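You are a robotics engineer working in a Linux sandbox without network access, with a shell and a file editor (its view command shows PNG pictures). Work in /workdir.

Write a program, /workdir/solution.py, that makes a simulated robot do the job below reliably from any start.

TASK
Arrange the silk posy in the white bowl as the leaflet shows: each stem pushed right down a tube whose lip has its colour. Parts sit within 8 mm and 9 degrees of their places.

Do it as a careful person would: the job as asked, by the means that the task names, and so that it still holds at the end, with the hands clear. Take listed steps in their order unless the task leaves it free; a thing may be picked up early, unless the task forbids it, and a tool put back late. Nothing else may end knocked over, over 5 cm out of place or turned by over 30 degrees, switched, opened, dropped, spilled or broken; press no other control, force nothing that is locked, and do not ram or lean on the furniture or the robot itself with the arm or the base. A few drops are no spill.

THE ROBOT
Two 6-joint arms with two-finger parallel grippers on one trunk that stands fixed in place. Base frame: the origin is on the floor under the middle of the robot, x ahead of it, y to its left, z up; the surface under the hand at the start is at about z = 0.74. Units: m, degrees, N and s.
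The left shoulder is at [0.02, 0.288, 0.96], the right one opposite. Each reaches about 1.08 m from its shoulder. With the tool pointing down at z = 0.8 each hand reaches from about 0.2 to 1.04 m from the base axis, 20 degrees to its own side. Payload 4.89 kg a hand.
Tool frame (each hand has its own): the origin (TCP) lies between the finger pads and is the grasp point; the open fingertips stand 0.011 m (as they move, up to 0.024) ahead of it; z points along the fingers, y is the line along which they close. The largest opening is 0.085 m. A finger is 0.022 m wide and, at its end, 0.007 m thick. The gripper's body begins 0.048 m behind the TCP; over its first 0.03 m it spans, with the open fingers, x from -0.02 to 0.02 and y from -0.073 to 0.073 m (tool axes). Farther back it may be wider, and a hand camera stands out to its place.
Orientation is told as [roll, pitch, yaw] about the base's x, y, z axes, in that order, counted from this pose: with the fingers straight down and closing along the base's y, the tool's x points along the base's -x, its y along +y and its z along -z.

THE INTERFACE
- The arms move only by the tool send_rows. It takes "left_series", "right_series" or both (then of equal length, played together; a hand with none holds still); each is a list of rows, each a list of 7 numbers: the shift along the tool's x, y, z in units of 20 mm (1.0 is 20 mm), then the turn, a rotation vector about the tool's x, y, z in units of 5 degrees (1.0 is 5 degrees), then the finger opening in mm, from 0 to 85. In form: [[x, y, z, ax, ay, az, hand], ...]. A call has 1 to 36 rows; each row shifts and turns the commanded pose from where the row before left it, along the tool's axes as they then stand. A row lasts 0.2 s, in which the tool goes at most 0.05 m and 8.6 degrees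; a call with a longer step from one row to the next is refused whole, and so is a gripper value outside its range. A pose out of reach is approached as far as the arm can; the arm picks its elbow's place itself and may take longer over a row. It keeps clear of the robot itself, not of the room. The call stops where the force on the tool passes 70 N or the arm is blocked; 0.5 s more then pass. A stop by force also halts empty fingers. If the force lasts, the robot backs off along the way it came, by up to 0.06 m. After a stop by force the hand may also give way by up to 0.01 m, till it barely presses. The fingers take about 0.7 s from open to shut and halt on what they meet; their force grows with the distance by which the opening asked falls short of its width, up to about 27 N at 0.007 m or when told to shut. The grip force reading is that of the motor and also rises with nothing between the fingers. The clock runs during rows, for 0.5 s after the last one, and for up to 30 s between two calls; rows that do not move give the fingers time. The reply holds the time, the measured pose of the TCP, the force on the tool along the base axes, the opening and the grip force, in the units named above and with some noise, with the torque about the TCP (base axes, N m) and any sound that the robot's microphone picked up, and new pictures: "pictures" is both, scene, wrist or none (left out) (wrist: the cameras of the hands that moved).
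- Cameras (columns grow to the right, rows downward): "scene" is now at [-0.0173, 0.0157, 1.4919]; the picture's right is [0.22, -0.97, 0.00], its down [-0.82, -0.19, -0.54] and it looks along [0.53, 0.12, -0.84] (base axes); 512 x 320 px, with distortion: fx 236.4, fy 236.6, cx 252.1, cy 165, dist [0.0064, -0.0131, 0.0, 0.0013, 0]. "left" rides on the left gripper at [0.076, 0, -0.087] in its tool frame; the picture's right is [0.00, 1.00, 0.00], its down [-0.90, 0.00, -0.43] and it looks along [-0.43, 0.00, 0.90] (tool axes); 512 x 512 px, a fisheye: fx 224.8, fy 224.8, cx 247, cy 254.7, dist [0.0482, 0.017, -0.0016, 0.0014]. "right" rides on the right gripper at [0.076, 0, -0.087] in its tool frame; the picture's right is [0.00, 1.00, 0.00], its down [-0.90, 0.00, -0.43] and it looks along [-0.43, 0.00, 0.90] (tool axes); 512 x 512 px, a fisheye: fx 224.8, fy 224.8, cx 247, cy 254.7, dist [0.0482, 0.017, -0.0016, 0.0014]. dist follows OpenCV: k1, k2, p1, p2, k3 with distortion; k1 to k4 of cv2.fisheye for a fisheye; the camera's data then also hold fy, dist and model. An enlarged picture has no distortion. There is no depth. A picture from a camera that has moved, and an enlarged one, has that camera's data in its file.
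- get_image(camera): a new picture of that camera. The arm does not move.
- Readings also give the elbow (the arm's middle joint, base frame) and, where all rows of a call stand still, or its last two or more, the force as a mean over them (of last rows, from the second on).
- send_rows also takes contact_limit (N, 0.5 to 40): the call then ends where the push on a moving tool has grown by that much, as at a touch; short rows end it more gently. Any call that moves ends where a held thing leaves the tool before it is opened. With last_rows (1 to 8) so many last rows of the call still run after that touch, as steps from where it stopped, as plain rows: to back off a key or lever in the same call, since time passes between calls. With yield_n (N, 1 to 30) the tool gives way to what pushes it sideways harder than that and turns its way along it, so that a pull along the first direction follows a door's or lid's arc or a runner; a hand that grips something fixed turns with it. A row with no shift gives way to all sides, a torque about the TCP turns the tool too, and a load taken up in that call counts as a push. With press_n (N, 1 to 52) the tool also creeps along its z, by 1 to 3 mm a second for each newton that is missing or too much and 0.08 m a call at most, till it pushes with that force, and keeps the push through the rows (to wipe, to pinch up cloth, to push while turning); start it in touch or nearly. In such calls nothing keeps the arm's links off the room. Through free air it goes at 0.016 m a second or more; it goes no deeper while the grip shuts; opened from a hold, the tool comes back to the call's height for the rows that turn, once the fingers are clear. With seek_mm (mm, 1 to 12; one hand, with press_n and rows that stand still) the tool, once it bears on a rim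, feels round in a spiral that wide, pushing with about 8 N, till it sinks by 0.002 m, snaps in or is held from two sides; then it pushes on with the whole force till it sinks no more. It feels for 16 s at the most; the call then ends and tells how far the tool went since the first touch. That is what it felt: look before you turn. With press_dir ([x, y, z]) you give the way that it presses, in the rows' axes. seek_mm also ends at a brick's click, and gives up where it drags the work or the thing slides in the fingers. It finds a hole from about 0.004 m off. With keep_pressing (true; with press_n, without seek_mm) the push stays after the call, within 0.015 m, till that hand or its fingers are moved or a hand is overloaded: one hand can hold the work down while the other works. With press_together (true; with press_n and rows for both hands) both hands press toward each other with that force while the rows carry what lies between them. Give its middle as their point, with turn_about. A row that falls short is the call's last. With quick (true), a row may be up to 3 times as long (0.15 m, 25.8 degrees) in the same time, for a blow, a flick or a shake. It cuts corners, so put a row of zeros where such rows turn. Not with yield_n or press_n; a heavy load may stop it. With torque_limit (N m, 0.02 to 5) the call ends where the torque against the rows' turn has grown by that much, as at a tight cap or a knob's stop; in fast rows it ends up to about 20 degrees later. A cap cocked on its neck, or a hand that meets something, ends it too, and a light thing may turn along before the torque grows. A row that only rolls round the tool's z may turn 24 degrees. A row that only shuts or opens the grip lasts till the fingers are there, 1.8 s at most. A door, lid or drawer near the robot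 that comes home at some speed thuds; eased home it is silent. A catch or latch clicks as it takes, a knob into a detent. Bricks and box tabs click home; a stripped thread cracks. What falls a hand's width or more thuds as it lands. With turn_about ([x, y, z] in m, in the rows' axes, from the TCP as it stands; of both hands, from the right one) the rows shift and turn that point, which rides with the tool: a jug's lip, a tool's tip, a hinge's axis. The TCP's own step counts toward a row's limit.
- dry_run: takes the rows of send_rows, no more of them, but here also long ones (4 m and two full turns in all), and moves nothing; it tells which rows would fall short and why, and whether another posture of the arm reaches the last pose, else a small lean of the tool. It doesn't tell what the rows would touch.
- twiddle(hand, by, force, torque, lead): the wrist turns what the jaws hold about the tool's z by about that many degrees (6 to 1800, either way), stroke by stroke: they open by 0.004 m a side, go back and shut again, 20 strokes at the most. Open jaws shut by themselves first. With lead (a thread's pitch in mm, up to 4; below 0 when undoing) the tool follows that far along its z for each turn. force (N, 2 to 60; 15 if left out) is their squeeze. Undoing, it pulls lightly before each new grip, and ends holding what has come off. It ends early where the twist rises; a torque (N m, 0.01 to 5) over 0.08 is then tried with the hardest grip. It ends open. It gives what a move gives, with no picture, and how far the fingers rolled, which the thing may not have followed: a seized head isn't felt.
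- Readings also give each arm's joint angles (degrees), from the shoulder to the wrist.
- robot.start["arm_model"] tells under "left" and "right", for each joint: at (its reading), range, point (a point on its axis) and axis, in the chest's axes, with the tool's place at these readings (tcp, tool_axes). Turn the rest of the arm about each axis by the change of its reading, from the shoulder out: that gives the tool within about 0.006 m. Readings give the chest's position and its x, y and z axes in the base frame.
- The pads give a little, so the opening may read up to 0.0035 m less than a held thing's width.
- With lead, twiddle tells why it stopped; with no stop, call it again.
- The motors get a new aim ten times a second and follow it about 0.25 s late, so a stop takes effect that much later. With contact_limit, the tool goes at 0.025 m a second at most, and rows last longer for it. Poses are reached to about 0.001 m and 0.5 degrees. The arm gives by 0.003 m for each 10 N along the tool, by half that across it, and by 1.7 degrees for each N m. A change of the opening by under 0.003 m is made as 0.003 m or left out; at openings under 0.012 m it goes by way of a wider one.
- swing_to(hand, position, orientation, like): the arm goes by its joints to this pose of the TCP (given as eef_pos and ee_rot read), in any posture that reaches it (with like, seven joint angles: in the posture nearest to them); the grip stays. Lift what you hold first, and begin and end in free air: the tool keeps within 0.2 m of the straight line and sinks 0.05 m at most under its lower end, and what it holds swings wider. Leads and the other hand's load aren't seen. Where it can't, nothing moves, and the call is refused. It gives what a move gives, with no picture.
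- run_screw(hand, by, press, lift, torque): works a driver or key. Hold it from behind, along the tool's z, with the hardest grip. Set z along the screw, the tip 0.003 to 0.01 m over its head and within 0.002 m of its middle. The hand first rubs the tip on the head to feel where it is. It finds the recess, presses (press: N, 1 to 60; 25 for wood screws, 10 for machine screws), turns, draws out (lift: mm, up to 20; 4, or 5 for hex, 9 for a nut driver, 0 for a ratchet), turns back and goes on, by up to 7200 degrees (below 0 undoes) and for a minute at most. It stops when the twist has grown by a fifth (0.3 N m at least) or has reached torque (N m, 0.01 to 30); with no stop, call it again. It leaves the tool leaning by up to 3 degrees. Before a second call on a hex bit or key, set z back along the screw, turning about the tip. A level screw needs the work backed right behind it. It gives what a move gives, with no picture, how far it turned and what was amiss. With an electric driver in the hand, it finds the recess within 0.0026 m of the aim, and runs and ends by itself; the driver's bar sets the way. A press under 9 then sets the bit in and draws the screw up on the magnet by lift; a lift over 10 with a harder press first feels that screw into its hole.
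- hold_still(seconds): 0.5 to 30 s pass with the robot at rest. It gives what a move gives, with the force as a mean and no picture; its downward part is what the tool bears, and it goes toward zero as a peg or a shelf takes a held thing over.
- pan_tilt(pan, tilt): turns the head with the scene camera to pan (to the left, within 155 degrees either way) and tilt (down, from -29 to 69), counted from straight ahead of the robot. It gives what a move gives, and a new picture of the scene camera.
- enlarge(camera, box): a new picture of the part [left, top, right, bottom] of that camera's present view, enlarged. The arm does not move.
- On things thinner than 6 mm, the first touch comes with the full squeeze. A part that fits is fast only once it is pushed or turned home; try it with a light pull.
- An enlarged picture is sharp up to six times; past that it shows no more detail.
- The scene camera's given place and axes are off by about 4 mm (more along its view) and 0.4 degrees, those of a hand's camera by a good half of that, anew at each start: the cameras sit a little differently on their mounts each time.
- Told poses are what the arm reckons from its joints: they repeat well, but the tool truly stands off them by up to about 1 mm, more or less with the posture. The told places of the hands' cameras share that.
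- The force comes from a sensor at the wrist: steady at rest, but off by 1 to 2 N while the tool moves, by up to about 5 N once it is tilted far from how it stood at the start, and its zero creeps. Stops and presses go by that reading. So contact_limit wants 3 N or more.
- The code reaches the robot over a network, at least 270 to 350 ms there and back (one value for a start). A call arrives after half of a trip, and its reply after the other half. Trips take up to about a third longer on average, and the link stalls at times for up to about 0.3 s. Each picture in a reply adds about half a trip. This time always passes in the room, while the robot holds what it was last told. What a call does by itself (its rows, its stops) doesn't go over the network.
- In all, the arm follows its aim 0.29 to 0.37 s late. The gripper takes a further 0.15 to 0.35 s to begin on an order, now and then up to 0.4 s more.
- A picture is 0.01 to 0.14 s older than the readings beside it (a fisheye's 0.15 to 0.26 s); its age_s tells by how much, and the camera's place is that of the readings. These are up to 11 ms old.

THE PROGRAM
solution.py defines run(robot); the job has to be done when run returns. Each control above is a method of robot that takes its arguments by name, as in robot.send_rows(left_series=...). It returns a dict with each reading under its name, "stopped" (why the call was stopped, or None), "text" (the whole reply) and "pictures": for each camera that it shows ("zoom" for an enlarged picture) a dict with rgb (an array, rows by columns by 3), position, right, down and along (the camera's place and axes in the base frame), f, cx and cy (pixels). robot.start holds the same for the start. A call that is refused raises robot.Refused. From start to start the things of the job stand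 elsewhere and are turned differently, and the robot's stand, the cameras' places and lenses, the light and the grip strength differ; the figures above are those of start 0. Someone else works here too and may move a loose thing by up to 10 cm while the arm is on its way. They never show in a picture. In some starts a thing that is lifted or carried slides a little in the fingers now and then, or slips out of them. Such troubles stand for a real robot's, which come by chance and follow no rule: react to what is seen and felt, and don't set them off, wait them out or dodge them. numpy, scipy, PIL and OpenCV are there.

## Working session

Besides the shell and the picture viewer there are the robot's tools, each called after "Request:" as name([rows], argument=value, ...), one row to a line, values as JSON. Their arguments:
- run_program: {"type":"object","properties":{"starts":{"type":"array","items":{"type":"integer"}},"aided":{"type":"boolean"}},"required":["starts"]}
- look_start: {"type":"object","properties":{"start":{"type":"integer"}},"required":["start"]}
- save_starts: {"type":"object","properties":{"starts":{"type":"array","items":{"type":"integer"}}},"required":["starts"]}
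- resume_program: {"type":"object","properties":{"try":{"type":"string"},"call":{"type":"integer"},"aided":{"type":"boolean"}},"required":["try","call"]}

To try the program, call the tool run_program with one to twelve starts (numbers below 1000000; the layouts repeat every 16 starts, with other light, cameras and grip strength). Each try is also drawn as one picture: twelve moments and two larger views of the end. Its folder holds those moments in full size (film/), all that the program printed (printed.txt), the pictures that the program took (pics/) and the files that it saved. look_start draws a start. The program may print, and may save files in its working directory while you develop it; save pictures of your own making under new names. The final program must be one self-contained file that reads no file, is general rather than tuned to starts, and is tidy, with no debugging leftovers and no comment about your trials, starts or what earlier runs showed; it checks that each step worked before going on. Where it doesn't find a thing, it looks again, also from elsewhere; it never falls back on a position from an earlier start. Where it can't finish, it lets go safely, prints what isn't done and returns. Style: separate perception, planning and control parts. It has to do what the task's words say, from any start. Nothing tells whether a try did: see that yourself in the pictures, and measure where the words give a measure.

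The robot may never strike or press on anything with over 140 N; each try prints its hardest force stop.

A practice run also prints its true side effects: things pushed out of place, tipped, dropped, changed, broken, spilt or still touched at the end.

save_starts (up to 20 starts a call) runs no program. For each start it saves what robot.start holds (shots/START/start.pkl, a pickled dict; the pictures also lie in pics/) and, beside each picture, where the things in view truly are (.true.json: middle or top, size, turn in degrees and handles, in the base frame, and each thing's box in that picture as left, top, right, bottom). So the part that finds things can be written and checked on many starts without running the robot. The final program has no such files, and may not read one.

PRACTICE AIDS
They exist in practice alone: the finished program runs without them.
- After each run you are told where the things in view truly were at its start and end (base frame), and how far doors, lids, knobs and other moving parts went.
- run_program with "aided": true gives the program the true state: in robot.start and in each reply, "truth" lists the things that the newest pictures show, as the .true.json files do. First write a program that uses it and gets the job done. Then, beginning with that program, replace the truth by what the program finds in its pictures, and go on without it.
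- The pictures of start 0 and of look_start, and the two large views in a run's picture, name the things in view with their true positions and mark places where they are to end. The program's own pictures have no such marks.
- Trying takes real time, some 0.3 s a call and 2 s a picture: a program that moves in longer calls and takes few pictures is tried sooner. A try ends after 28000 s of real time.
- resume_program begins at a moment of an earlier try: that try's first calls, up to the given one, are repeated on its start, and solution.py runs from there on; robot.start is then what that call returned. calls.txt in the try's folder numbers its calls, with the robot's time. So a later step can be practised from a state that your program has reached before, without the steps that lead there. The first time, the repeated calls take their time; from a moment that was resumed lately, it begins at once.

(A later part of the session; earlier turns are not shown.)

Request:
run_program(starts=[0,3,6,11,14,15], aided=true)

```text
start 0: the program ran to its end; ended at 792 s after 399 calls; force stops 0; side effects: none; picture: runs/012_start0/film.png
truly, at the start (base frame, m): posy bowl middle [0.503, 0.174, 0.779], turned -90.0 degrees; leaf sprig middle [0.344, 0.222, 0.75], turned 133.0 degrees; leaf sprig middle [0.577, -0.219, 0.775], turned -174.0 degrees; leaf sprig middle [0.35, 0.568, 0.75], turned 140.0 degrees; leaf sprig middle [0.557, -0.27, 0.75], turned 66.0 degrees; lavender stem middle [0.391, 0.394, 0.808], turned -90.0 degrees; lavender stem middle [0.419, -0.201, 0.808], turned -12.0 degrees; lavender stem middle [0.463, 0.544, 0.808], turned 90.0 degrees; lavender stem middle [0.519, -0.071, 0.808], turned 168.0 degrees; cream rose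 middle [0.592, 0.315, 0.752], turned 35.0 degrees; cream rose middle [0.553, 0.035, 0.752], turned 71.0 degrees; cream rose middle [0.317, 0.518, 0.748], turned 43.0 degrees; cream rose middle [0.6, -0.154, 0.769], turned 144.0 degrees; pink rose middle [0.53, 0.662, 0.751], turned -92.0 degrees; pink rose middle [0.373, 0.067, 0.752], turned -159.0 degrees; pink rose middle [0.615, 0.42, 0.751], turned 55.0 degrees
truly, at the end (base frame, m): posy bowl middle [0.504, 0.174, 0.779], turned -89.0 degrees; leaf sprig middle [0.5, 0.256, 0.835], turned 149.0 degrees; leaf sprig middle [0.586, 0.172, 0.836], turned -73.0 degrees; leaf sprig middle [0.422, 0.17, 0.836], turned -111.0 degrees; leaf sprig middle [0.507, 0.091, 0.835], turned -31.0 degrees; lavender stem middle [0.391, 0.394, 0.808], turned -90.0 degrees; lavender stem middle [0.419, -0.201, 0.808], turned -12.0 degrees; lavender stem middle [0.463, 0.544, 0.808], turned 90.0 degrees; lavender stem middle [0.519, -0.071, 0.808], turned 168.0 degrees; cream rose middle [0.592, 0.315, 0.752], turned 35.0 degrees; cream rose middle [0.553, 0.035, 0.752], turned 71.0 degrees; cream rose middle [0.317, 0.518, 0.748], turned 43.0 degrees; cream rose middle [0.6, -0.154, 0.769], turned 144.0 degrees; pink rose middle [0.53, 0.662, 0.751], turned -92.0 degrees; pink rose middle [0.373, 0.067, 0.752], turned -159.0 degrees; pink rose middle [0.615, 0.42, 0.751], turned 55.0 degrees
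[217] Looking again: a stem does not stand in its tube.
[242] Looking again: no leaf sprig is to be had.
[268] Looking again: no leaf sprig is to be had.
[294] Looking again: no leaf sprig is to be had.
[320] Looking again: no leaf sprig is to be had.
[346] Looking again: no leaf sprig is to be had.
[372] Looking again: no leaf sprig is to be had.
[398] Looking again: no leaf sprig is to be had.
done False
filled 3 t 791.4 real 672 cpu 71

start 3: the program ran to its end; ended at 2287 s after 1038 calls; force stops 0; side effects: none; picture: runs/012_start3/film.png
truly, at the start (base frame, m): posy bowl middle [0.579, 0.108, 0.779], turned 114.0 degrees; leaf sprig middle [0.651, 0.299, 0.75], turned -89.0 degrees; leaf sprig middle [0.409, 0.248, 0.75], turned -151.0 degrees; leaf sprig middle [0.612, 0.397, 0.75], turned -173.0 degrees; leaf sprig middle [0.317, -0.2, 0.747], turned 49.0 degrees; lavender stem middle [0.391, 0.344, 0.808], turned -90.0 degrees; lavender stem middle [0.392, -0.245, 0.808], turned 0.0 degrees; lavender stem middle [0.463, 0.494, 0.808], turned 90.0 degrees; lavender stem middle [0.462, -0.097, 0.808], turned 180.0 degrees; cream rose middle [0.469, 0.264, 0.752], turned -7.0 degrees; cream rose middle [0.656, -0.124, 0.752], turned -137.0 degrees; cream rose middle [0.396, 0.602, 0.751], turned 144.0 degrees; cream rose middle [0.43, -0.342, 0.752], turned 75.0 degrees; pink rose middle [0.439, 0.237, 0.759], turned 112.0 degrees; pink rose middle [0.397, 0.098, 0.752], turned -28.0 degrees; pink rose middle [0.632, 0.554, 0.751], turned -139.0 degrees
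truly, at the end (base frame, m): posy bowl middle [0.579, 0.108, 0.779], turned 114.0 degrees; leaf sprig middle [0.544, 0.182, 0.836], turned -180.0 degrees; leaf sprig middle [0.505, 0.073, 0.836], turned -89.0 degrees; leaf sprig middle [0.653, 0.143, 0.836], turned 95.0 degrees; leaf sprig middle [0.612, 0.031, 0.835], turned -70.0 degrees; lavender stem middle [0.612, 0.192, 0.834], turned 88.0 degrees; lavender stem middle [0.664, 0.075, 0.834], turned 36.0 degrees; lavender stem middle [0.494, 0.141, 0.834], turned 102.0 degrees; lavender stem middle [0.546, 0.023, 0.834], turned -102.0 degrees; cream rose middle [0.557, 0.052, 0.844], turned -107.0 degrees; cream rose middle [0.601, 0.163, 0.844], turned -133.0 degrees; cream rose middle [0.635, 0.086, 0.844], turned -16.0 degrees; cream rose middle [0.524, 0.13, 0.844], turned -42.0 degrees; pink rose middle [0.595, 0.071, 0.856], turned -20.0 degrees; pink rose middle [0.543, 0.092, 0.856], turned -66.0 degrees; pink rose middle [0.615, 0.124, 0.856], turned 70.0 degrees
[101] Looking again: the right hand has not got the leaf sprig.
[361] Looking again: the right hand has not reached its goal.
[856] Looking again: a stem does not stand in its tube.
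[881] Looking again: no leaf sprig is to be had.
[907] Looking again: no leaf sprig is to be had.
[933] Looking again: no leaf sprig is to be had.
[959] Looking again: no leaf sprig is to be had.
[985] Looking again: no leaf sprig is to be had.
[1011] Looking again: no leaf sprig is to be had.
[1037] Looking again: no leaf sprig is to be had.
done False
filled 16 t 2286.9 real 1943 cpu 152

start 6: the program ran to its end; ended at 2054 s after 981 calls; force stops 0; side effects: none; picture: runs/012_start6/film.png
truly, at the start (base frame, m): posy bowl middle [0.536, 0.135, 0.779], turned 12.0 degrees; leaf sprig middle [0.325, 0.593, 0.748], turned -77.0 degrees; leaf sprig middle [0.392, -0.027, 0.801], turned 57.0 degrees; leaf sprig middle [0.636, 0.503, 0.75], turned -152.0 degrees; leaf sprig middle [0.479, -0.316, 0.75], turned -13.0 degrees; lavender stem middle [0.391, 0.394, 0.808], turned -90.0 degrees; lavender stem middle [0.392, -0.195, 0.808], turned 0.0 degrees; lavender stem middle [0.463, 0.544, 0.808], turned 90.0 degrees; lavender stem middle [0.462, -0.047, 0.808], turned 180.0 degrees; cream rose middle [0.441, 0.623, 0.752], turned -40.0 degrees; cream rose middle [0.569, -0.193, 0.752], turned 2.0 degrees; cream rose middle [0.557, 0.456, 0.774], turned -42.0 degrees; cream rose middle [0.317, 0.067, 0.747], turned 88.0 degrees; pink rose middle [0.542, 0.303, 0.751], turned -6.0 degrees; pink rose middle [0.374, -0.256, 0.752], turned 69.0 degrees; pink rose middle [0.713, 0.41, 0.751], turned 52.0 degrees
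truly, at the end (base frame, m): posy bowl middle [0.536, 0.135, 0.779], turned 12.0 degrees; leaf sprig middle [0.517, 0.214, 0.836], turned 171.0 degrees; leaf sprig middle [0.455, 0.118, 0.835], turned 148.0 degrees; leaf sprig middle [0.616, 0.154, 0.836], turned 80.0 degrees; leaf sprig middle [0.556, 0.055, 0.836], turned -10.0 degrees; lavender stem middle [0.585, 0.211, 0.834], turned 59.0 degrees; lavender stem middle [0.46, 0.184, 0.834], turned -167.0 degrees; lavender stem middle [0.612, 0.085, 0.834], turned -92.0 degrees; lavender stem middle [0.487, 0.059, 0.834], turned 163.0 degrees; cream rose middle [0.586, 0.102, 0.844], turned -39.0 degrees; cream rose middle [0.486, 0.168, 0.844], turned -42.0 degrees; cream rose middle [0.504, 0.084, 0.844], turned -114.0 degrees; cream rose middle [0.569, 0.184, 0.844], turned -89.0 degrees; pink rose middle [0.497, 0.127, 0.856], turned 136.0 degrees; pink rose middle [0.545, 0.096, 0.856], turned 115.0 degrees; pink rose middle [0.575, 0.142, 0.856], turned -42.0 degrees
[380] Looking again: the cream rose has slipped out of the left hand.
[799] Looking again: a stem does not stand in its tube.
[824] Looking again: no leaf sprig is to be had.
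[850] Looking again: no leaf sprig is to be had.
[876] Looking again: no leaf sprig is to be had.
[902] Looking again: no leaf sprig is to be had.
[928] Looking again: no leaf sprig is to be had.
[954] Looking again: no leaf sprig is to be had.
[980] Looking again: no leaf sprig is to be had.
done False
filled 15 t 2053.9 real 1763 cpu 110

start 11: the program ran to its end; ended at 1613 s after 736 calls; force stops 0; side effects: none; picture: runs/012_start11/film.png
truly, at the start (base frame, m): posy bowl middle [0.503, 0.174, 0.779], turned -90.0 degrees; leaf sprig middle [0.619, 0.611, 0.75], turned -15.0 degrees; leaf sprig middle [0.601, 0.059, 0.75], turned -43.0 degrees; leaf sprig middle [0.604, 0.328, 0.75], turned -26.0 degrees; leaf sprig middle [0.391, -0.285, 0.75], turned -98.0 degrees; lavender stem middle [0.391, 0.394, 0.808], turned -90.0 degrees; lavender stem middle [0.392, -0.195, 0.808], turned 0.0 degrees; lavender stem middle [0.463, 0.544, 0.808], turned 90.0 degrees; lavender stem middle [0.462, -0.047, 0.808], turned 180.0 degrees; cream rose middle [0.606, 0.374, 0.751], turned 162.0 degrees; cream rose middle [0.378, 0.1, 0.751], turned 14.0 degrees; cream rose middle [0.339, 0.423, 0.752], turned -14.0 degrees; cream rose middle [0.33, -0.069, 0.752], turned 7.0 degrees; pink rose middle [0.466, 0.309, 0.752], turned 73.0 degrees; pink rose middle [0.488, 0.044, 0.751], turned 88.0 degrees; pink rose middle [0.479, 0.672, 0.751], turned 155.0 degrees
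truly, at the end (base frame, m): posy bowl middle [0.503, 0.174, 0.779], turned -90.0 degrees; leaf sprig middle [0.585, 0.177, 0.836], turned 66.0 degrees; leaf sprig middle [0.504, 0.091, 0.835], turned -57.0 degrees; leaf sprig middle [0.421, 0.172, 0.836], turned -108.0 degrees; leaf sprig middle [0.5, 0.256, 0.836], turned 159.0 degrees; lavender stem middle [0.439, 0.238, 0.834], turned 130.0 degrees; lavender stem middle [0.438, 0.11, 0.834], turned -51.0 degrees; lavender stem middle [0.567, 0.238, 0.834], turned 44.0 degrees; lavender stem middle [0.567, 0.11, 0.834], turned -47.0 degrees; cream rose middle [0.545, 0.132, 0.844], turned -28.0 degrees; cream rose middle [0.461, 0.132, 0.844], turned -135.0 degrees; cream rose middle [0.336, 0.424, 0.751], turned -14.0 degrees; cream rose middle [0.545, 0.216, 0.844], turned -135.0 degrees; pink rose middle [0.467, 0.312, 0.751], turned 73.0 degrees; pink rose middle [0.488, 0.044, 0.751], turned 88.0 degrees; pink rose middle [0.479, 0.672, 0.751], turned 155.0 degrees
[396] Looking again: the left hand has not reached its goal.
[423] Looking again: the left hand has not reached its goal.
[450] Looking again: the left hand has not reached its goal.
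[477] Looking again: the left hand has not reached its goal.
[546] Looking again: the left hand has not reached its goal.
[573] Looking again: the left hand has not reached its goal.
[600] Looking again: the left hand has not reached its goal.
[627] Looking again: the left hand has not reached its goal.
[654] Looking again: the left hand has not reached its goal.
[681] Looking again: the left hand has not reached its goal.
[708] Looking again: the left hand has not reached its goal.
[735] Looking again: the left hand has not reached its goal.
done False
filled 11 t 1612.6 real 1415 cpu 153

start 14: the program ran to its end; ended at 2354 s after 1063 calls; force stops 0; side effects: none; picture: runs/012_start14/film.png
truly, at the start (base frame, m): posy bowl middle [0.56, 0.1, 0.779], turned 90.0 degrees; leaf sprig middle [0.332, 0.522, 0.75], turned -165.0 degrees; leaf sprig middle [0.619, -0.171, 0.75], turned 131.0 degrees; leaf sprig middle [0.606, 0.29, 0.75], turned -122.0 degrees; leaf sprig middle [0.509, -0.033, 0.75], turned 120.0 degrees; lavender stem middle [0.391, 0.344, 0.808], turned -90.0 degrees; lavender stem middle [0.413, -0.238, 0.808], turned 0.0 degrees; lavender stem middle [0.463, 0.494, 0.808], turned 90.0 degrees; lavender stem middle [0.484, -0.091, 0.808], turned 180.0 degrees; cream rose middle [0.531, 0.256, 0.752], turned 68.0 degrees; cream rose middle [0.583, -0.065, 0.751], turned -114.0 degrees; cream rose middle [0.398, 0.239, 0.752], turned 35.0 degrees; cream rose middle [0.393, 0.06, 0.751], turned 90.0 degrees; pink rose middle [0.408, 0.56, 0.751], turned -73.0 degrees; pink rose middle [0.44, -0.341, 0.752], turned 67.0 degrees; pink rose middle [0.329, 0.227, 0.752], turned -9.0 degrees
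truly, at the end (base frame, m): posy bowl middle [0.56, 0.099, 0.779], turned 90.0 degrees; leaf sprig middle [0.477, 0.102, 0.835], turned 121.0 degrees; leaf sprig middle [0.642, 0.101, 0.836], turned 72.0 degrees; leaf sprig middle [0.557, 0.181, 0.836], turned 155.0 degrees; leaf sprig middle [0.557, 0.017, 0.836], turned -174.0 degrees; lavender stem middle [0.495, 0.035, 0.834], turned -91.0 degrees; lavender stem middle [0.623, 0.034, 0.834], turned -1.0 degrees; lavender stem middle [0.496, 0.163, 0.834], turned 106.0 degrees; lavender stem middle [0.624, 0.163, 0.834], turned 55.0 degrees; cream rose middle [0.518, 0.056, 0.844], turned -128.0 degrees; cream rose middle [0.602, 0.14, 0.844], turned -102.0 degrees; cream rose middle [0.518, 0.141, 0.844], turned 179.0 degrees; cream rose middle [0.602, 0.057, 0.844], turned 143.0 degrees; pink rose middle [0.56, 0.059, 0.856], turned -43.0 degrees; pink rose middle [0.6, 0.099, 0.856], turned 141.0 degrees; pink rose middle [0.52, 0.099, 0.856], turned 175.0 degrees
[384] Looking again: the left hand has not got the cream rose.
[512] Looking again: the right hand has not reached its goal.
[562] Looking again: the right hand has not reached its goal.
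[880] Looking again: a stem does not stand in its tube.
[906] Looking again: no leaf sprig is to be had.
[932] Looking again: no leaf sprig is to be had.
[958] Looking again: no leaf sprig is to be had.
[984] Looking again: no leaf sprig is to be had.
[1010] Looking again: no leaf sprig is to be had.
[1036] Looking again: no leaf sprig is to be had.
[1062] Looking again: no leaf sprig is to be had.
done False
filled 16 t 2354.2 real 2002 cpu 115

start 15: the program ran to its end; ended at 694 s after 367 calls; force stops 0; side effects: ps leaf2 on the floor; picture: runs/012_start15/film.png
truly, at the start (base frame, m): posy bowl middle [0.584, 0.216, 0.779], turned 3.0 degrees; leaf sprig middle [0.667, 0.356, 0.75], turned 80.0 degrees; leaf sprig middle [0.325, 0.135, 0.751], turned 73.0 degrees; leaf sprig middle [0.565, 0.676, 0.75], turned -167.0 degrees; leaf sprig middle [0.531, 0.012, 0.75], turned 122.0 degrees; lavender stem middle [0.391, 0.394, 0.808], turned -90.0 degrees; lavender stem middle [0.392, -0.195, 0.808], turned 0.0 degrees; lavender stem middle [0.463, 0.544, 0.808], turned 90.0 degrees; lavender stem middle [0.462, -0.047, 0.808], turned 180.0 degrees; cream rose middle [0.326, 0.481, 0.752], turned -8.0 degrees; cream rose middle [0.626, 0.022, 0.751], turned -165.0 degrees; cream rose middle [0.421, 0.315, 0.752], turned -139.0 degrees; cream rose middle [0.335, -0.079, 0.752], turned -156.0 degrees; pink rose middle [0.664, 0.468, 0.752], turned 127.0 degrees; pink rose middle [0.41, 0.098, 0.752], turned 148.0 degrees; pink rose middle [0.634, 0.605, 0.752], turned -167.0 degrees
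truly, at the end (base frame, m): posy bowl middle [0.584, 0.216, 0.779], turned 4.0 degrees; leaf sprig middle [0.577, 0.298, 0.836], turned 161.0 degrees; leaf sprig middle [0.666, 0.219, 0.836], turned -69.0 degrees; leaf sprig middle [0.423, 0.741, 0.01], turned 73.0 degrees; leaf sprig middle [0.592, 0.134, 0.836], turned -19.0 degrees; lavender stem middle [0.391, 0.394, 0.808], turned -90.0 degrees; lavender stem middle [0.392, -0.195, 0.808], turned 0.0 degrees; lavender stem middle [0.463, 0.544, 0.808], turned 90.0 degrees; lavender stem middle [0.462, -0.047, 0.808], turned 180.0 degrees; cream rose middle [0.326, 0.481, 0.752], turned -8.0 degrees; cream rose middle [0.626, 0.022, 0.751], turned -165.0 degrees; cream rose middle [0.421, 0.315, 0.752], turned -139.0 degrees; cream rose middle [0.335, -0.079, 0.752], turned -156.0 degrees; pink rose middle [0.662, 0.47, 0.751], turned 127.0 degrees; pink rose middle [0.413, 0.096, 0.751], turned 148.0 degrees; pink rose middle [0.637, 0.605, 0.751], turned -167.0 degrees
[86] Looking again: the left hand has not got the leaf sprig.
[185] Looking again: no leaf sprig is to be had.
[210] Looking again: no leaf sprig is to be had.
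[236] Looking again: no leaf sprig is to be had.
[262] Looking again: no leaf sprig is to be had.
[288] Looking again: no leaf sprig is to be had.
[314] Looking again: no leaf sprig is to be had.
[340] Looking again: no leaf sprig is to be had.
[366] Looking again: no leaf sprig is to be had.
done False
filled 3 t 694.1 real 567 cpu 65
```

```bash
cd /workdir; for s in 0 3 6 11 14 15; do echo "== $s"; grep -E "stop:|TEXT|NOT SEATED|inserted False|PUT DOWN|got False|NONE" runs/012_start$s/dev.txt | cut -c1-260 | awk '!s[substr($0,14,60)]++' | head -24; done
```

```text
== 0
[  89  192.8] PUT DOWN right
[ 122  273.4]   inserted False 1
[ 211  466.1]   NOT SEATED leaf sprig 1 truth-me [-2.0, -2.9, -0.9] along 0.5
[ 217  475.4]   NOT SEATED leaf sprig 3 truth-me [-2.0, -2.9, -0.9] along 0.5
== 3
[  70  159.9]   inserted False 0
[ 101  235.4]   got False 0.0199
[ 205  474.6] PUT DOWN left
[ 720 1654.8]   NOT SEATED pink rose 1 
[ 810 1854.0]   NOT SEATED red rose 1 
[ 827 1886.0]   NOT SEATED leaf sprig 5 truth-me [0.7, 3.7, -0.9] along 0.5
[ 833 1896.6]   NOT SEATED leaf sprig 3 truth-me [0.7, 3.7, -0.9] along 0.5
[ 833 1896.6]   NOT SEATED leaf sprig 5 truth-me [1.5, -2.9, -1.9] along 0.4
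[ 841 1909.4]   NOT SEATED cream rose 5 truth-me [2.5, -0.1, -1.1] along -0.0
[ 850 1923.5]   NOT SEATED red rose 5 
== 6
[ 116  262.0] PUT DOWN left
[ 167  388.6] PUT DOWN right
[ 732 1624.7]   inserted False 16
[ 753 1673.2]   NOT SEATED red rose 1 
[ 772 1706.1]   NOT SEATED leaf sprig 5 truth-me [-2.4, 1.0, -0.9] along 0.2
[ 778 1717.6]   NOT SEATED leaf sprig 3 truth-me [-2.4, 1.0, -0.9] along 0.2
[ 778 1717.6]   NOT SEATED leaf sprig 5 truth-me [-2.4, 0.1, -1.9] along -0.1
[ 784 1726.8]   NOT SEATED leaf sprig 3 truth-me [-2.4, 0.1, -1.9] along -0.1
[ 784 1726.8]   NOT SEATED leaf sprig 5 truth-me [3.5, -1.0, -0.9] along 0.3
[ 793 1742.8]   NOT SEATED red rose 5 
== 11
[ 344  815.0]   NOT SEATED cream rose 1 truth-me [1.0, 2.0, -1.1] along -0.1
[ 396  935.9]    TEXT arm can: row 8 (row 8: the arm would meet the robot's body; short by 0.007 m and 1.0 degrees) right_eef_pos: [0.4219, -0.5, 1.0802] right_ee_rot: [0.1, 0.4, 0.1] right_contact_force: [0.8, 0.5, -0.5] right_moment: [-0.09
[ 423  990.0]    TEXT arm can: row 7 (row 7: the arm would meet the robot's body; short by 0.007 m and 1.0 degrees) right_eef_pos: [0.4202, -0.5003, 1.0803] right_ee_rot: [0.3, 0.3, 0.2] right_contact_force: [1.3, 0.5, 0.0] right_moment: [-0.
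== 14
[ 115  273.3] PUT DOWN right
[ 165  394.4] PUT DOWN left
[ 384  922.9]   got False 0.02
[ 678 1589.9]   NOT SEATED pink rose 1 
[ 725 1692.1]   NOT SEATED pink rose 1 truth-me [2.3, 1.3, -1.9] along -1.2
[ 864 2004.2]   NOT SEATED leaf sprig 5 truth-me [-3.4, 3.1, -0.9] along 1.1
[ 872 2018.4]   NOT SEATED leaf sprig 3 truth-me [-3.4, 3.1, -0.9] along 1.1
[ 872 2018.4]   NOT SEATED leaf sprig 5 truth-me [-2.3, -0.5, -0.9] along -0.4
== 15
[  86  186.4]   got False 0.0199
[ 138  287.8]   inserted False 1
```

```bash
cd /workdir && f(){ awk -v a=$2 -v b=$3 '{n=substr($0,2,4)+0} n>=a && n<=b' runs/012_start$1/dev.txt | cut -c1-200; }; echo == 15; f 15 40 186; echo == 3; f 3 350 362; echo == 14; f 14 500 513; f 14 548 563; echo == 11; f 11 380 397
```

```text
== 15
[  43   79.8]   bowl ([-0.2, -0.4], -0.0) [0, 7, 11, 17, 4, 0, 0, 0, 11, 15, 0, 0]
[  43   79.8] STOCK [0.5838 0.2165 3.4206] blocks 2 leaf 0.67 leaf 0.62 leaf 0.62 leaf 0.60 lave 0.53 lave 0.51 lave 0.48 lave 0.48 crea 0.71 crea 0.71 crea 0.70 crea 0.65 pink 0.71 pink 0.66 pink 0.6
[  49   98.8]   stem leaf sprig [0.701 0.351 0.761] score 0.81 dtip [-2.1, -0.4, 0.0] dhead [-1.4, -0.5, -3.6] z [2.3, 17.4] truth-me [0.6, 2.7, -2.0] along 0.0
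[  49   98.8] GRIP left leaf sprig [0.7   0.351 0.757] pl 51.7 sl 64.0 side 0.0 at [-3.3, 0.0, 18.9] score 0.60 gap 0.02 cost 0.9 tilt 17
[  52  108.8]   feel left False left 0.6  [0.7, -0.7, -0.8] 0.0199
[  53  110.7]   got True 0.0046
[  54  113.5]   feel left False left 0.5 tip off 0.6 [1.0, -0.5, -2.0] 0.0046
[  59  123.8]   held score 0.75 dtip [-0.2, 2.3, -2.0] dhead [1.6, 0.9, -3.0] truth-me [-0.3, -3.0, 0.6] along 2.2
[  59  123.8]   hold left pl 55.2 sl 64.0 side 1.7 at [-3.3, 0.8, 18.9] score 0.75 gap 0.0046
[  60  128.2] INSERT left (1, 180)
[  62  135.8]   bowl ([0.4, -0.9], -0.0) [14]
[  63  135.8]   shifted False truth-me [-1.2, 3.5, 0.7] along 2.7
[  64  139.7]   feel left False left 0.3 tip off 0.4 [-0.1, 1.5, -1.1] 0.0046
[  65  141.7]   pre tip off 0.4
[  66  145.9]   feel left False left 1.0 tip off 0.7 [2.2, 2.3, -0.7] 0.0046
[  68  150.6]   feel left True left 2.4 tip off 0.2 [-0.1, 1.6, -1.8] 0.0046
[  69  150.6]   shifted False truth-me [-1.7, 3.2, 0.9] along 2.6
[  72  155.8]   inserted True 1
[  80  171.6]   stem leaf sprig [0.556 0.711 0.759] score 0.80 dtip [1.0, -2.2, 0.0] dhead [0.8, -2.0, -1.0] z [2.3, 17.9] truth-me [-2.1, -0.9, -2.3] along -0.5
[  80  171.6] GRIP left leaf sprig [0.557 0.709 0.758] pl 51.7 sl 64.0 side 0.0 at [-3.3, 0.0, 18.9] score 0.62 gap 0.02 cost 0.8 tilt 17
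[  83  180.2]   feel left False left 0.7  [-0.1, -0.8, 0.3] 0.0199
[  86  186.4]   got False 0.0199
[  86  186.4] PRINT Looking again: the left hand has not got the leaf sprig.
[ 111  222.0]   bowl ([-0.0, -0.3], -0.2) [0, 8, 11, 17, 3, 0, 0, 1, 11, 15, 0, 0]
[ 111  222.0] STOCK [0.5838 0.2165 3.5395] blocks 2 leaf 0.68 leaf 0.62 lave 0.53 lave 0.51 lave 0.48 lave 0.48 crea 0.71 crea 0.71 crea 0.70 crea 0.65 pink 0.71 pink 0.66 pink 0.62 pink 0.60 red  0.7
[ 117  238.7]   stem leaf sprig [0.291 0.142 0.76 ] score 0.90 dtip [0.9, 0.6, 0.5] dhead [0.8, 2.2, -2.9] z [2.8, 17.3] truth-me [1.1, 1.5, -1.1] along -0.7
[ 117  238.7] GRIP right leaf sprig [0.292 0.145 0.757] pl 51.7 sl 64.0 side -0.0 at [-3.3, -0.0, 18.9] score 0.68 gap 0.02 cost 0.9 tilt 17
[ 120  249.0]   feel right False left 0.7  [0.2, 1.0, 0.0] 0.0199
[ 121  251.2]   got True 0.0046
[ 122  254.0]   feel right False left 0.5 tip off 0.3 [0.6, 1.0, -0.7] 0.0046
[ 128  265.1]   held score 0.76 dtip [-0.6, -0.2, -0.2] dhead [-2.2, -0.3, -0.1] truth-me [2.2, 2.0, -2.0] along 0.2
[ 128  265.1]   hold right pl 52.6 sl 64.5 side 0.7 at [-3.8, 1.5, 19.9] score 0.76 gap 0.0046
[ 129  270.2] INSERT right (0, 180)
[ 131  275.2]   bowl ([-0.3, 0.7], -0.3) [14]
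[ 132  275.2]   shifted False truth-me [0.8, -4.2, -1.3] along -0.7
[ 133  278.9]   feel right False left 0.1 tip off 0.4 [0.3, 1.3, 0.0] 0.0046
[ 134  280.7]   pre tip off 0.9
[ 136  284.0]   feel right True left 24.9 tip off 0.9 [1.5, 2.3, 0.0] 0.0046
[ 138  287.8]   inserted False 1
[ 142  296.9]   held score 0.77 dtip [5.2, -4.4, 3.7] dhead [-4.0, 2.1, -5.9] truth-me [1.7, 1.6, -2.5] along -0.1
[ 142  296.9]   hold right pl 52.8 sl 73.4 side 0.4 at [-2.7, 0.9, 21.0] score 0.77 gap 0.0046
[ 143  302.0] INSERT right (0, 180)
[ 145  307.1]   bowl ([0.1, 0.2], 0.0) [12]
[ 146  307.1]   shifted False truth-me [1.5, -4.3, -1.0] along -0.1
[ 147  310.8]   feel right False left 0.2 tip off 0.2 [0.5, 1.2, 0.0] 0.0046
[ 148  312.6]   pre tip off 0.4
[ 149  316.8]   feel right False left 1.1 tip off 0.4 [0.5, 0.9, -0.2] 0.0046
[ 151  320.8]   feel right True left 5.5 tip off 0.3 [1.2, 1.0, -0.2] 0.0046
[ 152  320.8]   shifted False truth-me [0.9, -4.1, -1.4] along -0.7
[ 155  326.0]   inserted True 2
[ 162  342.6]   stem leaf sprig [0.559 0.031 0.758] score 0.76 dtip [-0.6, 0.5, -0.1] dhead [-0.1, -0.3, 0.3] z [2.3, 17.8] truth-me [-1.0, 1.6, -2.3] along -0.2
[ 162  342.6]   stem cream rose [0.612 0.069 0.758] score 0.83 dtip [0.6, 0.1, 0.0] dhead [0.2, -0.1, 0.4] z [2.3, 18.9] truth-me [0.1, -1.3, -0.7] along -1.3
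[ 162  342.6] GRIP left leaf sprig [0.559 0.031 0.758] pl 51.7 sl 64.0 side 0.0 at [-3.3, 0.0, 18.9] score 0.62 gap 0.02 cost 0.8 tilt 17
[ 165  351.9]   feel left False left 0.7  [1.1, -1.2, -0.1] 0.0199
[ 166  353.9]   got True 0.0046
[ 167  356.6]   feel left False left 0.7 tip off 0.5 [0.5, -1.9, -1.1] 0.0046
[ 172  367.7]   held score 0.75 dtip [-0.3, 2.4, -2.2] dhead [2.2, 0.1, -3.8] truth-me [-1.3, -3.0, 1.5] along 3.0
[ 172  367.7]   hold left pl 54.7 sl 64.3 side 2.1 at [-3.5, 1.3, 19.5] score 0.75 gap 0.0046
[ 173  372.1] INSERT left (3, 180)
[ 175  374.6]   bowl ([0.9, -0.8], 0.3) [13]
[ 176  374.6]   shifted False truth-me [1.0, -3.8, 0.7] along 2.8
[ 177  378.3]   feel left False left 0.9 tip off 0.9 [0.8, -2.6, 1.5] 0.0046
[ 178  380.1]   pre tip off 0.3
[ 179  384.2]   feel left False left 1.4 tip off 0.6 [-2.1, -4.2, 2.1] 0.0046
[ 181  389.5]   feel left True left 2.3 tip off 0.2 [0.7, -3.0, 2.0] 0.0046
[ 182  389.5]   shifted False truth-me [1.3, -3.5, 1.0] along 2.9
[ 185  394.7]   inserted True 3
[ 185  394.7] PRINT Looking again: no leaf sprig is to be had.
== 3
[ 350  821.7]   stem lavender stem [0.462 0.496 0.843] score 0.70 dtip [1.0, -1.7, 0.0] dhead [1.2, -1.7, 0.0] z [8.0, 103.0] truth-me [-0.3, 0.2, 0.5] along 0.5
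[ 350  821.7] GRIP left lavender stem [0.463 0.494 0.843] pl 93.4 sl 38.0 side 0.0 at [1.0, 0.0, 11.2] score 0.54 gap 0.035 cost 1.4 tilt 37
[ 353  833.1]   feel left False left 0.9  [-0.1, 0.3, -0.6] 0.0348
[ 354  835.4]   got True 0.016
[ 355  838.1]   feel left False left 0.5 tip off 0.4 [-0.6, 0.5, -1.0] 0.016
[ 360  849.1]   held score 0.79 dtip [0.8, -0.9, 1.6] dhead [-0.1, -0.3, 0.9] truth-me [-0.1, 0.5, -0.2] along 0.2
[ 360  849.1]   hold left pl 92.3 sl 38.7 side -0.2 at [1.6, 0.6, 10.7] score 0.79 gap 0.016
[ 361  855.5] PRINT Looking again: the right hand has not reached its goal.
[ 361  855.5] PUT DOWN left
== 14
[ 504 1179.7]   stem cream rose [0.499 0.164 0.764] score 0.83 dtip [-0.1, -0.2, -2.1] dhead [0.2, -0.2, -4.2] z [2.3, 19.8] truth-me [-1.4, 1.2, -1.2] along -1.8
[ 504 1179.7] GRIP left cream rose [0.5   0.164 0.76 ] pl 57.7 sl 106.0 side -0.0 at [2.3, 0.0, 19.9] score 0.70 gap 0.02 cost 2.2 tilt 25
[ 507 1190.1]   feel left False left 1.5  [-0.2, -0.4, 0.7] 0.0195
[ 508 1192.3]   got True 0.0045
[ 509 1195.2]   feel left False left 0.6 tip off 0.4 [-0.6, -0.6, 0.0] 0.0045
[ 512 1207.3] PRINT Looking again: the right hand has not reached its goal.
[ 512 1207.3] PUT DOWN left
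[ 552 1293.1]   stem cream rose [0.351 0.08  0.768] score 0.92 dtip [-0.4, -2.6, 0.1] dhead [-0.9, -0.9, -8.3] z [2.4, 19.3] truth-me [-0.4, 1.3, -0.9] along 1.1
[ 552 1293.1] GRIP left cream rose [0.35  0.079 0.759] pl 60.6 sl 82.0 side 0.0 at [-0.6, 0.0, 15.9] score 0.74 gap 0.02 cost 0.4 tilt 1
[ 555 1305.7]   feel left False left 0.6  [-0.4, -0.5, -0.3] 0.02
[ 556 1307.9]   got True 0.0045
[ 557 1310.7]   feel left False left 0.3 tip off 0.2 [-0.5, -0.4, -0.6] 0.0045
[ 562 1327.7] PRINT Looking again: the right hand has not reached its goal.
[ 562 1327.7] PUT DOWN left
== 11
[ 380  897.1] INSERT right (11, 180)
[ 384  903.3]   bowl ([-0.3, 0.7], 0.1) [15]
[ 385  903.3]   shifted False truth-me [-0.7, 0.7, 0.3] along -0.1
[ 386  907.4]   feel right False left 0.7 tip off 0.7 [0.8, 0.7, 0.5] 0.0392
[ 387  909.5]   pre tip off 0.6
[ 388  913.7]   feel right False left 1.0 tip off 0.3 [2.5, 0.7, 0.0] 0.0392
[ 390  918.3]   feel right True left 4.1 tip off 0.5 [0.9, 0.9, -0.5] 0.0392
[ 391  918.3]   shifted False truth-me [-0.6, -0.4, -0.2] along -0.3
[ 394  923.6]   inserted True 10
[ 396  935.9]    TEXT arm can: row 8 (row 8: the arm would meet the robot's body; short by 0.007 m and 1.0 degrees) right_eef_pos: [0.4219, -0.5, 1.0802] right_ee_rot: [0.1, 0.4, 0.1] right_contact_fo
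[ 396  935.9] PRINT Looking again: the left hand has not reached its goal.
```

View /workdir/runs/012_start15/film.png

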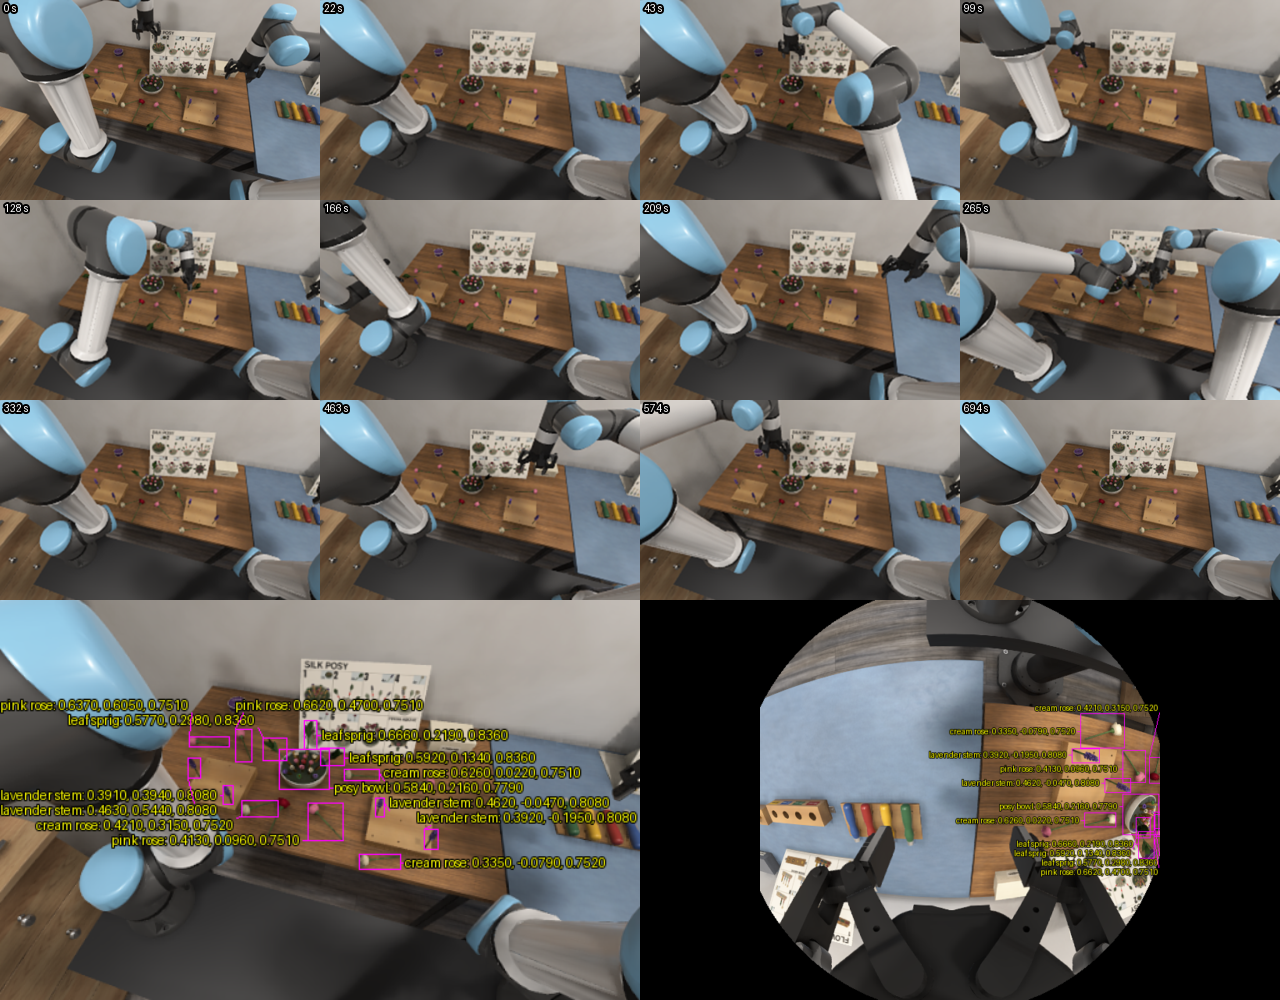

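```bash
cd /workdir && ls && wc -l src/*.py && cat src/a_common.py
```

```text
all.sh
base.py
build.py
data
dev.py
ev.py
exp1.py
exp2.py
exp3.py
exp4.py
fitbowl.py
fitbowl2.py
hook.py
mock.py
mont.py
o1.txt
o2.txt
pics
q.py
runs
shots
solution.py
src
src_v1
start0
t.py
t10.py
t11.py
t12.py
t13.py
t2.py
t3.py
t4.py
t5.py
t6.py
t7.py
t8.py
t9.py
v
x1.py
x2.py
  245 src/a_common.py
  513 src/b_vision.py
  539 src/c_planning.py
  412 src/d_control.py
 1709 total
"""Arranges the silk posy in the white bowl, in the order of the leaflet.

Perception finds the bowl, the blocks, the leaflet and the stems in pictures of
the two hand cameras. Planning chooses grips, a hand-over and paths that keep
clear of all these. Control moves the arms and checks every step.

Lengths are in metres and angles in degrees, in the robot's base frame.
"""
from contextlib import contextmanager
from dataclasses import dataclass, field, replace
from functools import cache
from itertools import product

import cv2
import numpy as np
from scipy import ndimage
from scipy.optimize import least_squares
from scipy.spatial.transform import Rotation

# =============================================================================
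# Geometry, and the shapes of the things
# =============================================================================

X, Y, UP = np.eye(3)
TABLE = 0.74
RANDOM = np.random.default_rng(0)


def length(v):
    return np.linalg.norm(v, axis=-1)


def dot(a, b):
    return np.sum(a * b, axis=-1)


def unit(v):
    v = np.asarray(v, float)
    return v / np.maximum(length(v), 1e-9)[..., None]


def heading(degrees):
    """The level unit vector at that bearing."""
    a = np.radians(degrees)
    return np.stack([np.cos(a), np.sin(a), np.zeros_like(a)], -1)


def turn(axis, degrees):
    return Rotation.from_rotvec(unit(axis) * np.radians(degrees)).as_matrix()


def frame(z, x):
    """The rotation with the given z axis whose x axis is nearest to x."""
    z = unit(z)
    y = unit(np.cross(z, x))
    return np.stack(np.broadcast_arrays(np.cross(y, z), y, z), -1)


def angle_between(a, b):
    return np.degrees(np.arccos(np.clip(dot(unit(a), unit(b)), -1, 1)))


def grid(*ranges):
    """All combinations of the given values, along the last axis."""
    return np.stack(np.meshgrid(*ranges, indexing="ij"), -1)


def pose(axes, place):
    """A pose is a 4 by 4 matrix. Most functions here also take whole stacks of them."""
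    result = np.zeros(np.broadcast_shapes(np.shape(axes)[:-2], np.shape(place)[:-1]) + (4, 4))
    result[..., :3, :3], result[..., :3, 3], result[..., 3, 3] = axes, place, 1
    return result


def carried(poses, points):
    """Points that are given in the poses' own axes, in the base frame."""
    return points @ np.swapaxes(poses[..., :3, :3], -1, -2) + poses[..., None, :3, 3]


def within(poses, points):
    """Points of the base frame, in the poses' own axes."""
    return (points - poses[..., None, :3, 3]) @ poses[..., :3, :3]


def shifted(poses, shift):
    return pose(poses[..., :3, :3], poses[..., :3, 3] + shift)


def backed(poses, distance):
    """The tool's poses drawn back along its fingers."""
    return shifted(poses, -distance * poses[..., :3, 2])


def tilt(poses):
    return angle_between(poses[..., :3, 2], -UP)


def box_distance(points, low, high):
    outside = np.maximum(low - points, points - high)
    return length(np.maximum(outside, 0)) + np.minimum(outside.max(-1), 0)


def hand_boxes(gap):
    """The lowest and highest corners of boxes round the hand's parts, in the tool's axes."""
    h = gap * 500
    finger = np.array([[[-11, h, 18.5], [11, h + 7, 24.5]],
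                       [[-11, h, -12.5], [11, h + 12.5, 18.5]],
                       [[-15, h - 1, -31], [15, h + 30, -11.5]]])
    body = [[[-22, -h - 45, -48], [22, h + 45, -31]],
            [[-24, -73, -95], [24, 73, -48]],
            [[-42, -42, -135], [42, 42, -90]],
            [[30, -20, -125], [100, 20, -75]],
            [[-61, -21, -126], [-28, 21, -75]]]
    return np.concatenate([finger, np.sort(finger * [1, -1, 1], 1), body]) / 1000


@dataclass(frozen=True)
class Kind:
    """A kind of stem. Places along it count from the tip of its stick."""
    name: str
    count: int
    length: float
    bare: float      # length of the bare stick
    head: float      # place of the middle of the head
    width: float     # of the head
    colour: str      # of the head
    lip: str         # colour of the lips of its tubes
    ring: tuple      # those lips in the bowl: radius, height, outward lean, bearing
    slant: float     # between the stem and the fingers that put it in


LEAF = Kind("leaf sprig", 4, 0.122, 0.063, 0.095, 0.036, "green", "lime", (0.062, 0.8118, 36, 0), 64)
LAVENDER = Kind("lavender stem", 4, 0.119, 0.068, 0.095, 0.015, "purple", "purple", (0.0714, 0.8117, 36, 45), 38)
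CREAM = Kind("cream rose", 4, 0.125, 0.083, 0.111, 0.040, "cream", "cream", (0.0447, 0.8154, 24, 45), 28)
PINK = Kind("pink rose", 4, 0.145, 0.103, 0.131, 0.040, "pink", "pink", (0.026, 0.8169, 15.5, 0), 20)
RED = Kind("red rose", 1, 0.162, 0.118, 0.147, 0.044, "red", "red", (0.0, 0.8179, 0, 0), 12)
KINDS = (LEAF, LAVENDER, CREAM, PINK, RED)  # in the order of the leaflet
TUBES = [(kind, 90 * i) for kind in KINDS for i in range(kind.count)]

STICK_RADIUS = 0.0023
TUBE_DEPTH = 0.030
LIP_RADIUS, LIP_HEIGHT = 0.0076, 0.0045
BOWL_RADIUS, BOWL_RIM = 0.081, 0.791
BLOCK_HALF, BLOCK_TOP, HOLE_BOTTOM = 0.091, 0.7745, 0.748
LEAFLET_WIDTH, LEAFLET_TOP = 0.427, 1.005
LEAFLET_FACE = unit([-0.866, 0, 0.5])  # the normal of its slanted front, in its own axes


@dataclass(eq=False)
class Stem:
    kind: Kind
    tip: np.ndarray
    axis: np.ndarray  # from the tip to the head
    score: float = 1.0

    def at(self, place):
        return self.tip + np.multiply.outer(place, self.axis)

    @property
    def head(self):
        return self.at(self.kind.head)

    @property
    def ends(self):
        return self.at(np.array([0, self.kind.length]))

    @property
    def is_upright(self):
        return self.axis[2] > 0.9

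    def moved(self, by):
        """The stem after the motion that a pose stands for."""
        return replace(self, tip=carried(by, self.tip[None])[0], axis=by[:3, :3] @ self.axis)

    def spheres(self):
        """Centres and radii of spheres that fill the stem's shape."""
        kind = self.kind
        if kind is LEAF:
            head = [(0.070, 0.007), (0.082, 0.014), (0.095, 0.018), (0.106, 0.017)]
        elif kind is LAVENDER:
            head = [(place, 0.0078) for place in np.linspace(0.077, 0.112, 6)]
        else:
            head = [(kind.bare + 0.004, 0.004), (kind.bare + 0.011, 0.008), (kind.head - 0.002, kind.width / 2)]
        places, radii = np.array([(place, STICK_RADIUS) for place in np.arange(0.002, kind.bare, 0.004)] + head).T
        return self.at(places), radii


def spheres_of(stems):
    parts = [stem.spheres() for stem in stems] + [(np.zeros((0, 3)), np.zeros(0))]
    return tuple(np.concatenate(part) for part in zip(*parts))


@dataclass
class Placed:
    """Where a thing stands on the table, and how it is turned."""
    x: float
    y: float
    yaw: float

    @property
    def centre(self):
        return np.array([self.x, self.y, TABLE])

    def local(self, points):
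        return (points - self.centre) @ turn(UP, self.yaw)


class Bowl(Placed):
    def tube(self, index):
        """The middle of the top of a tube's lip, and the tube's upward axis."""
        kind, step = TUBES[index]
        radius, height, lean, bearing = kind.ring
        out, lean = heading(self.yaw + bearing + step), np.radians(lean)
        return self.centre + out * radius + UP * (height - TABLE), out * np.sin(lean) + UP * np.cos(lean)

    def lips(self):
        return np.array([top - axis * LIP_HEIGHT / 2 for top, axis in map(self.tube, range(len(TUBES)))])

    def seated(self, index):
        """The stem as it stands when it is right down that tube."""
        lip, axis = self.tube(index)
        return Stem(TUBES[index][0], lip - axis * TUBE_DEPTH, axis)


@dataclass
class Scene:
    """All that is known about the table."""
    bowl: Bowl = None
    leaflet: Placed = None  # the middle of its lower front edge
    blocks: list = field(default_factory=list)
    loose: list = field(default_factory=list)  # stems that are not yet in the bowl
    filled: set = field(default_factory=set)   # tubes that hold their stem
    table: np.ndarray = None                   # the cells of the table top
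    clutter: np.ndarray = None                 # places where other things stand on it
    failures: list = field(default_factory=list)  # poses of grips that have led to nothing

    def posy(self, tubes=()):
        """The stems in the bowl, once those tubes are filled as well."""
        return [self.bowl.seated(index) for index in sorted(self.filled.union(tubes))]

    def free_tubes(self, kind):
        return [index for index, tube in enumerate(TUBES) if tube[0] is kind and index not in self.filled]

    def next_kind(self):
        return next((kind for kind in KINDS if self.free_tubes(kind)), None)
```

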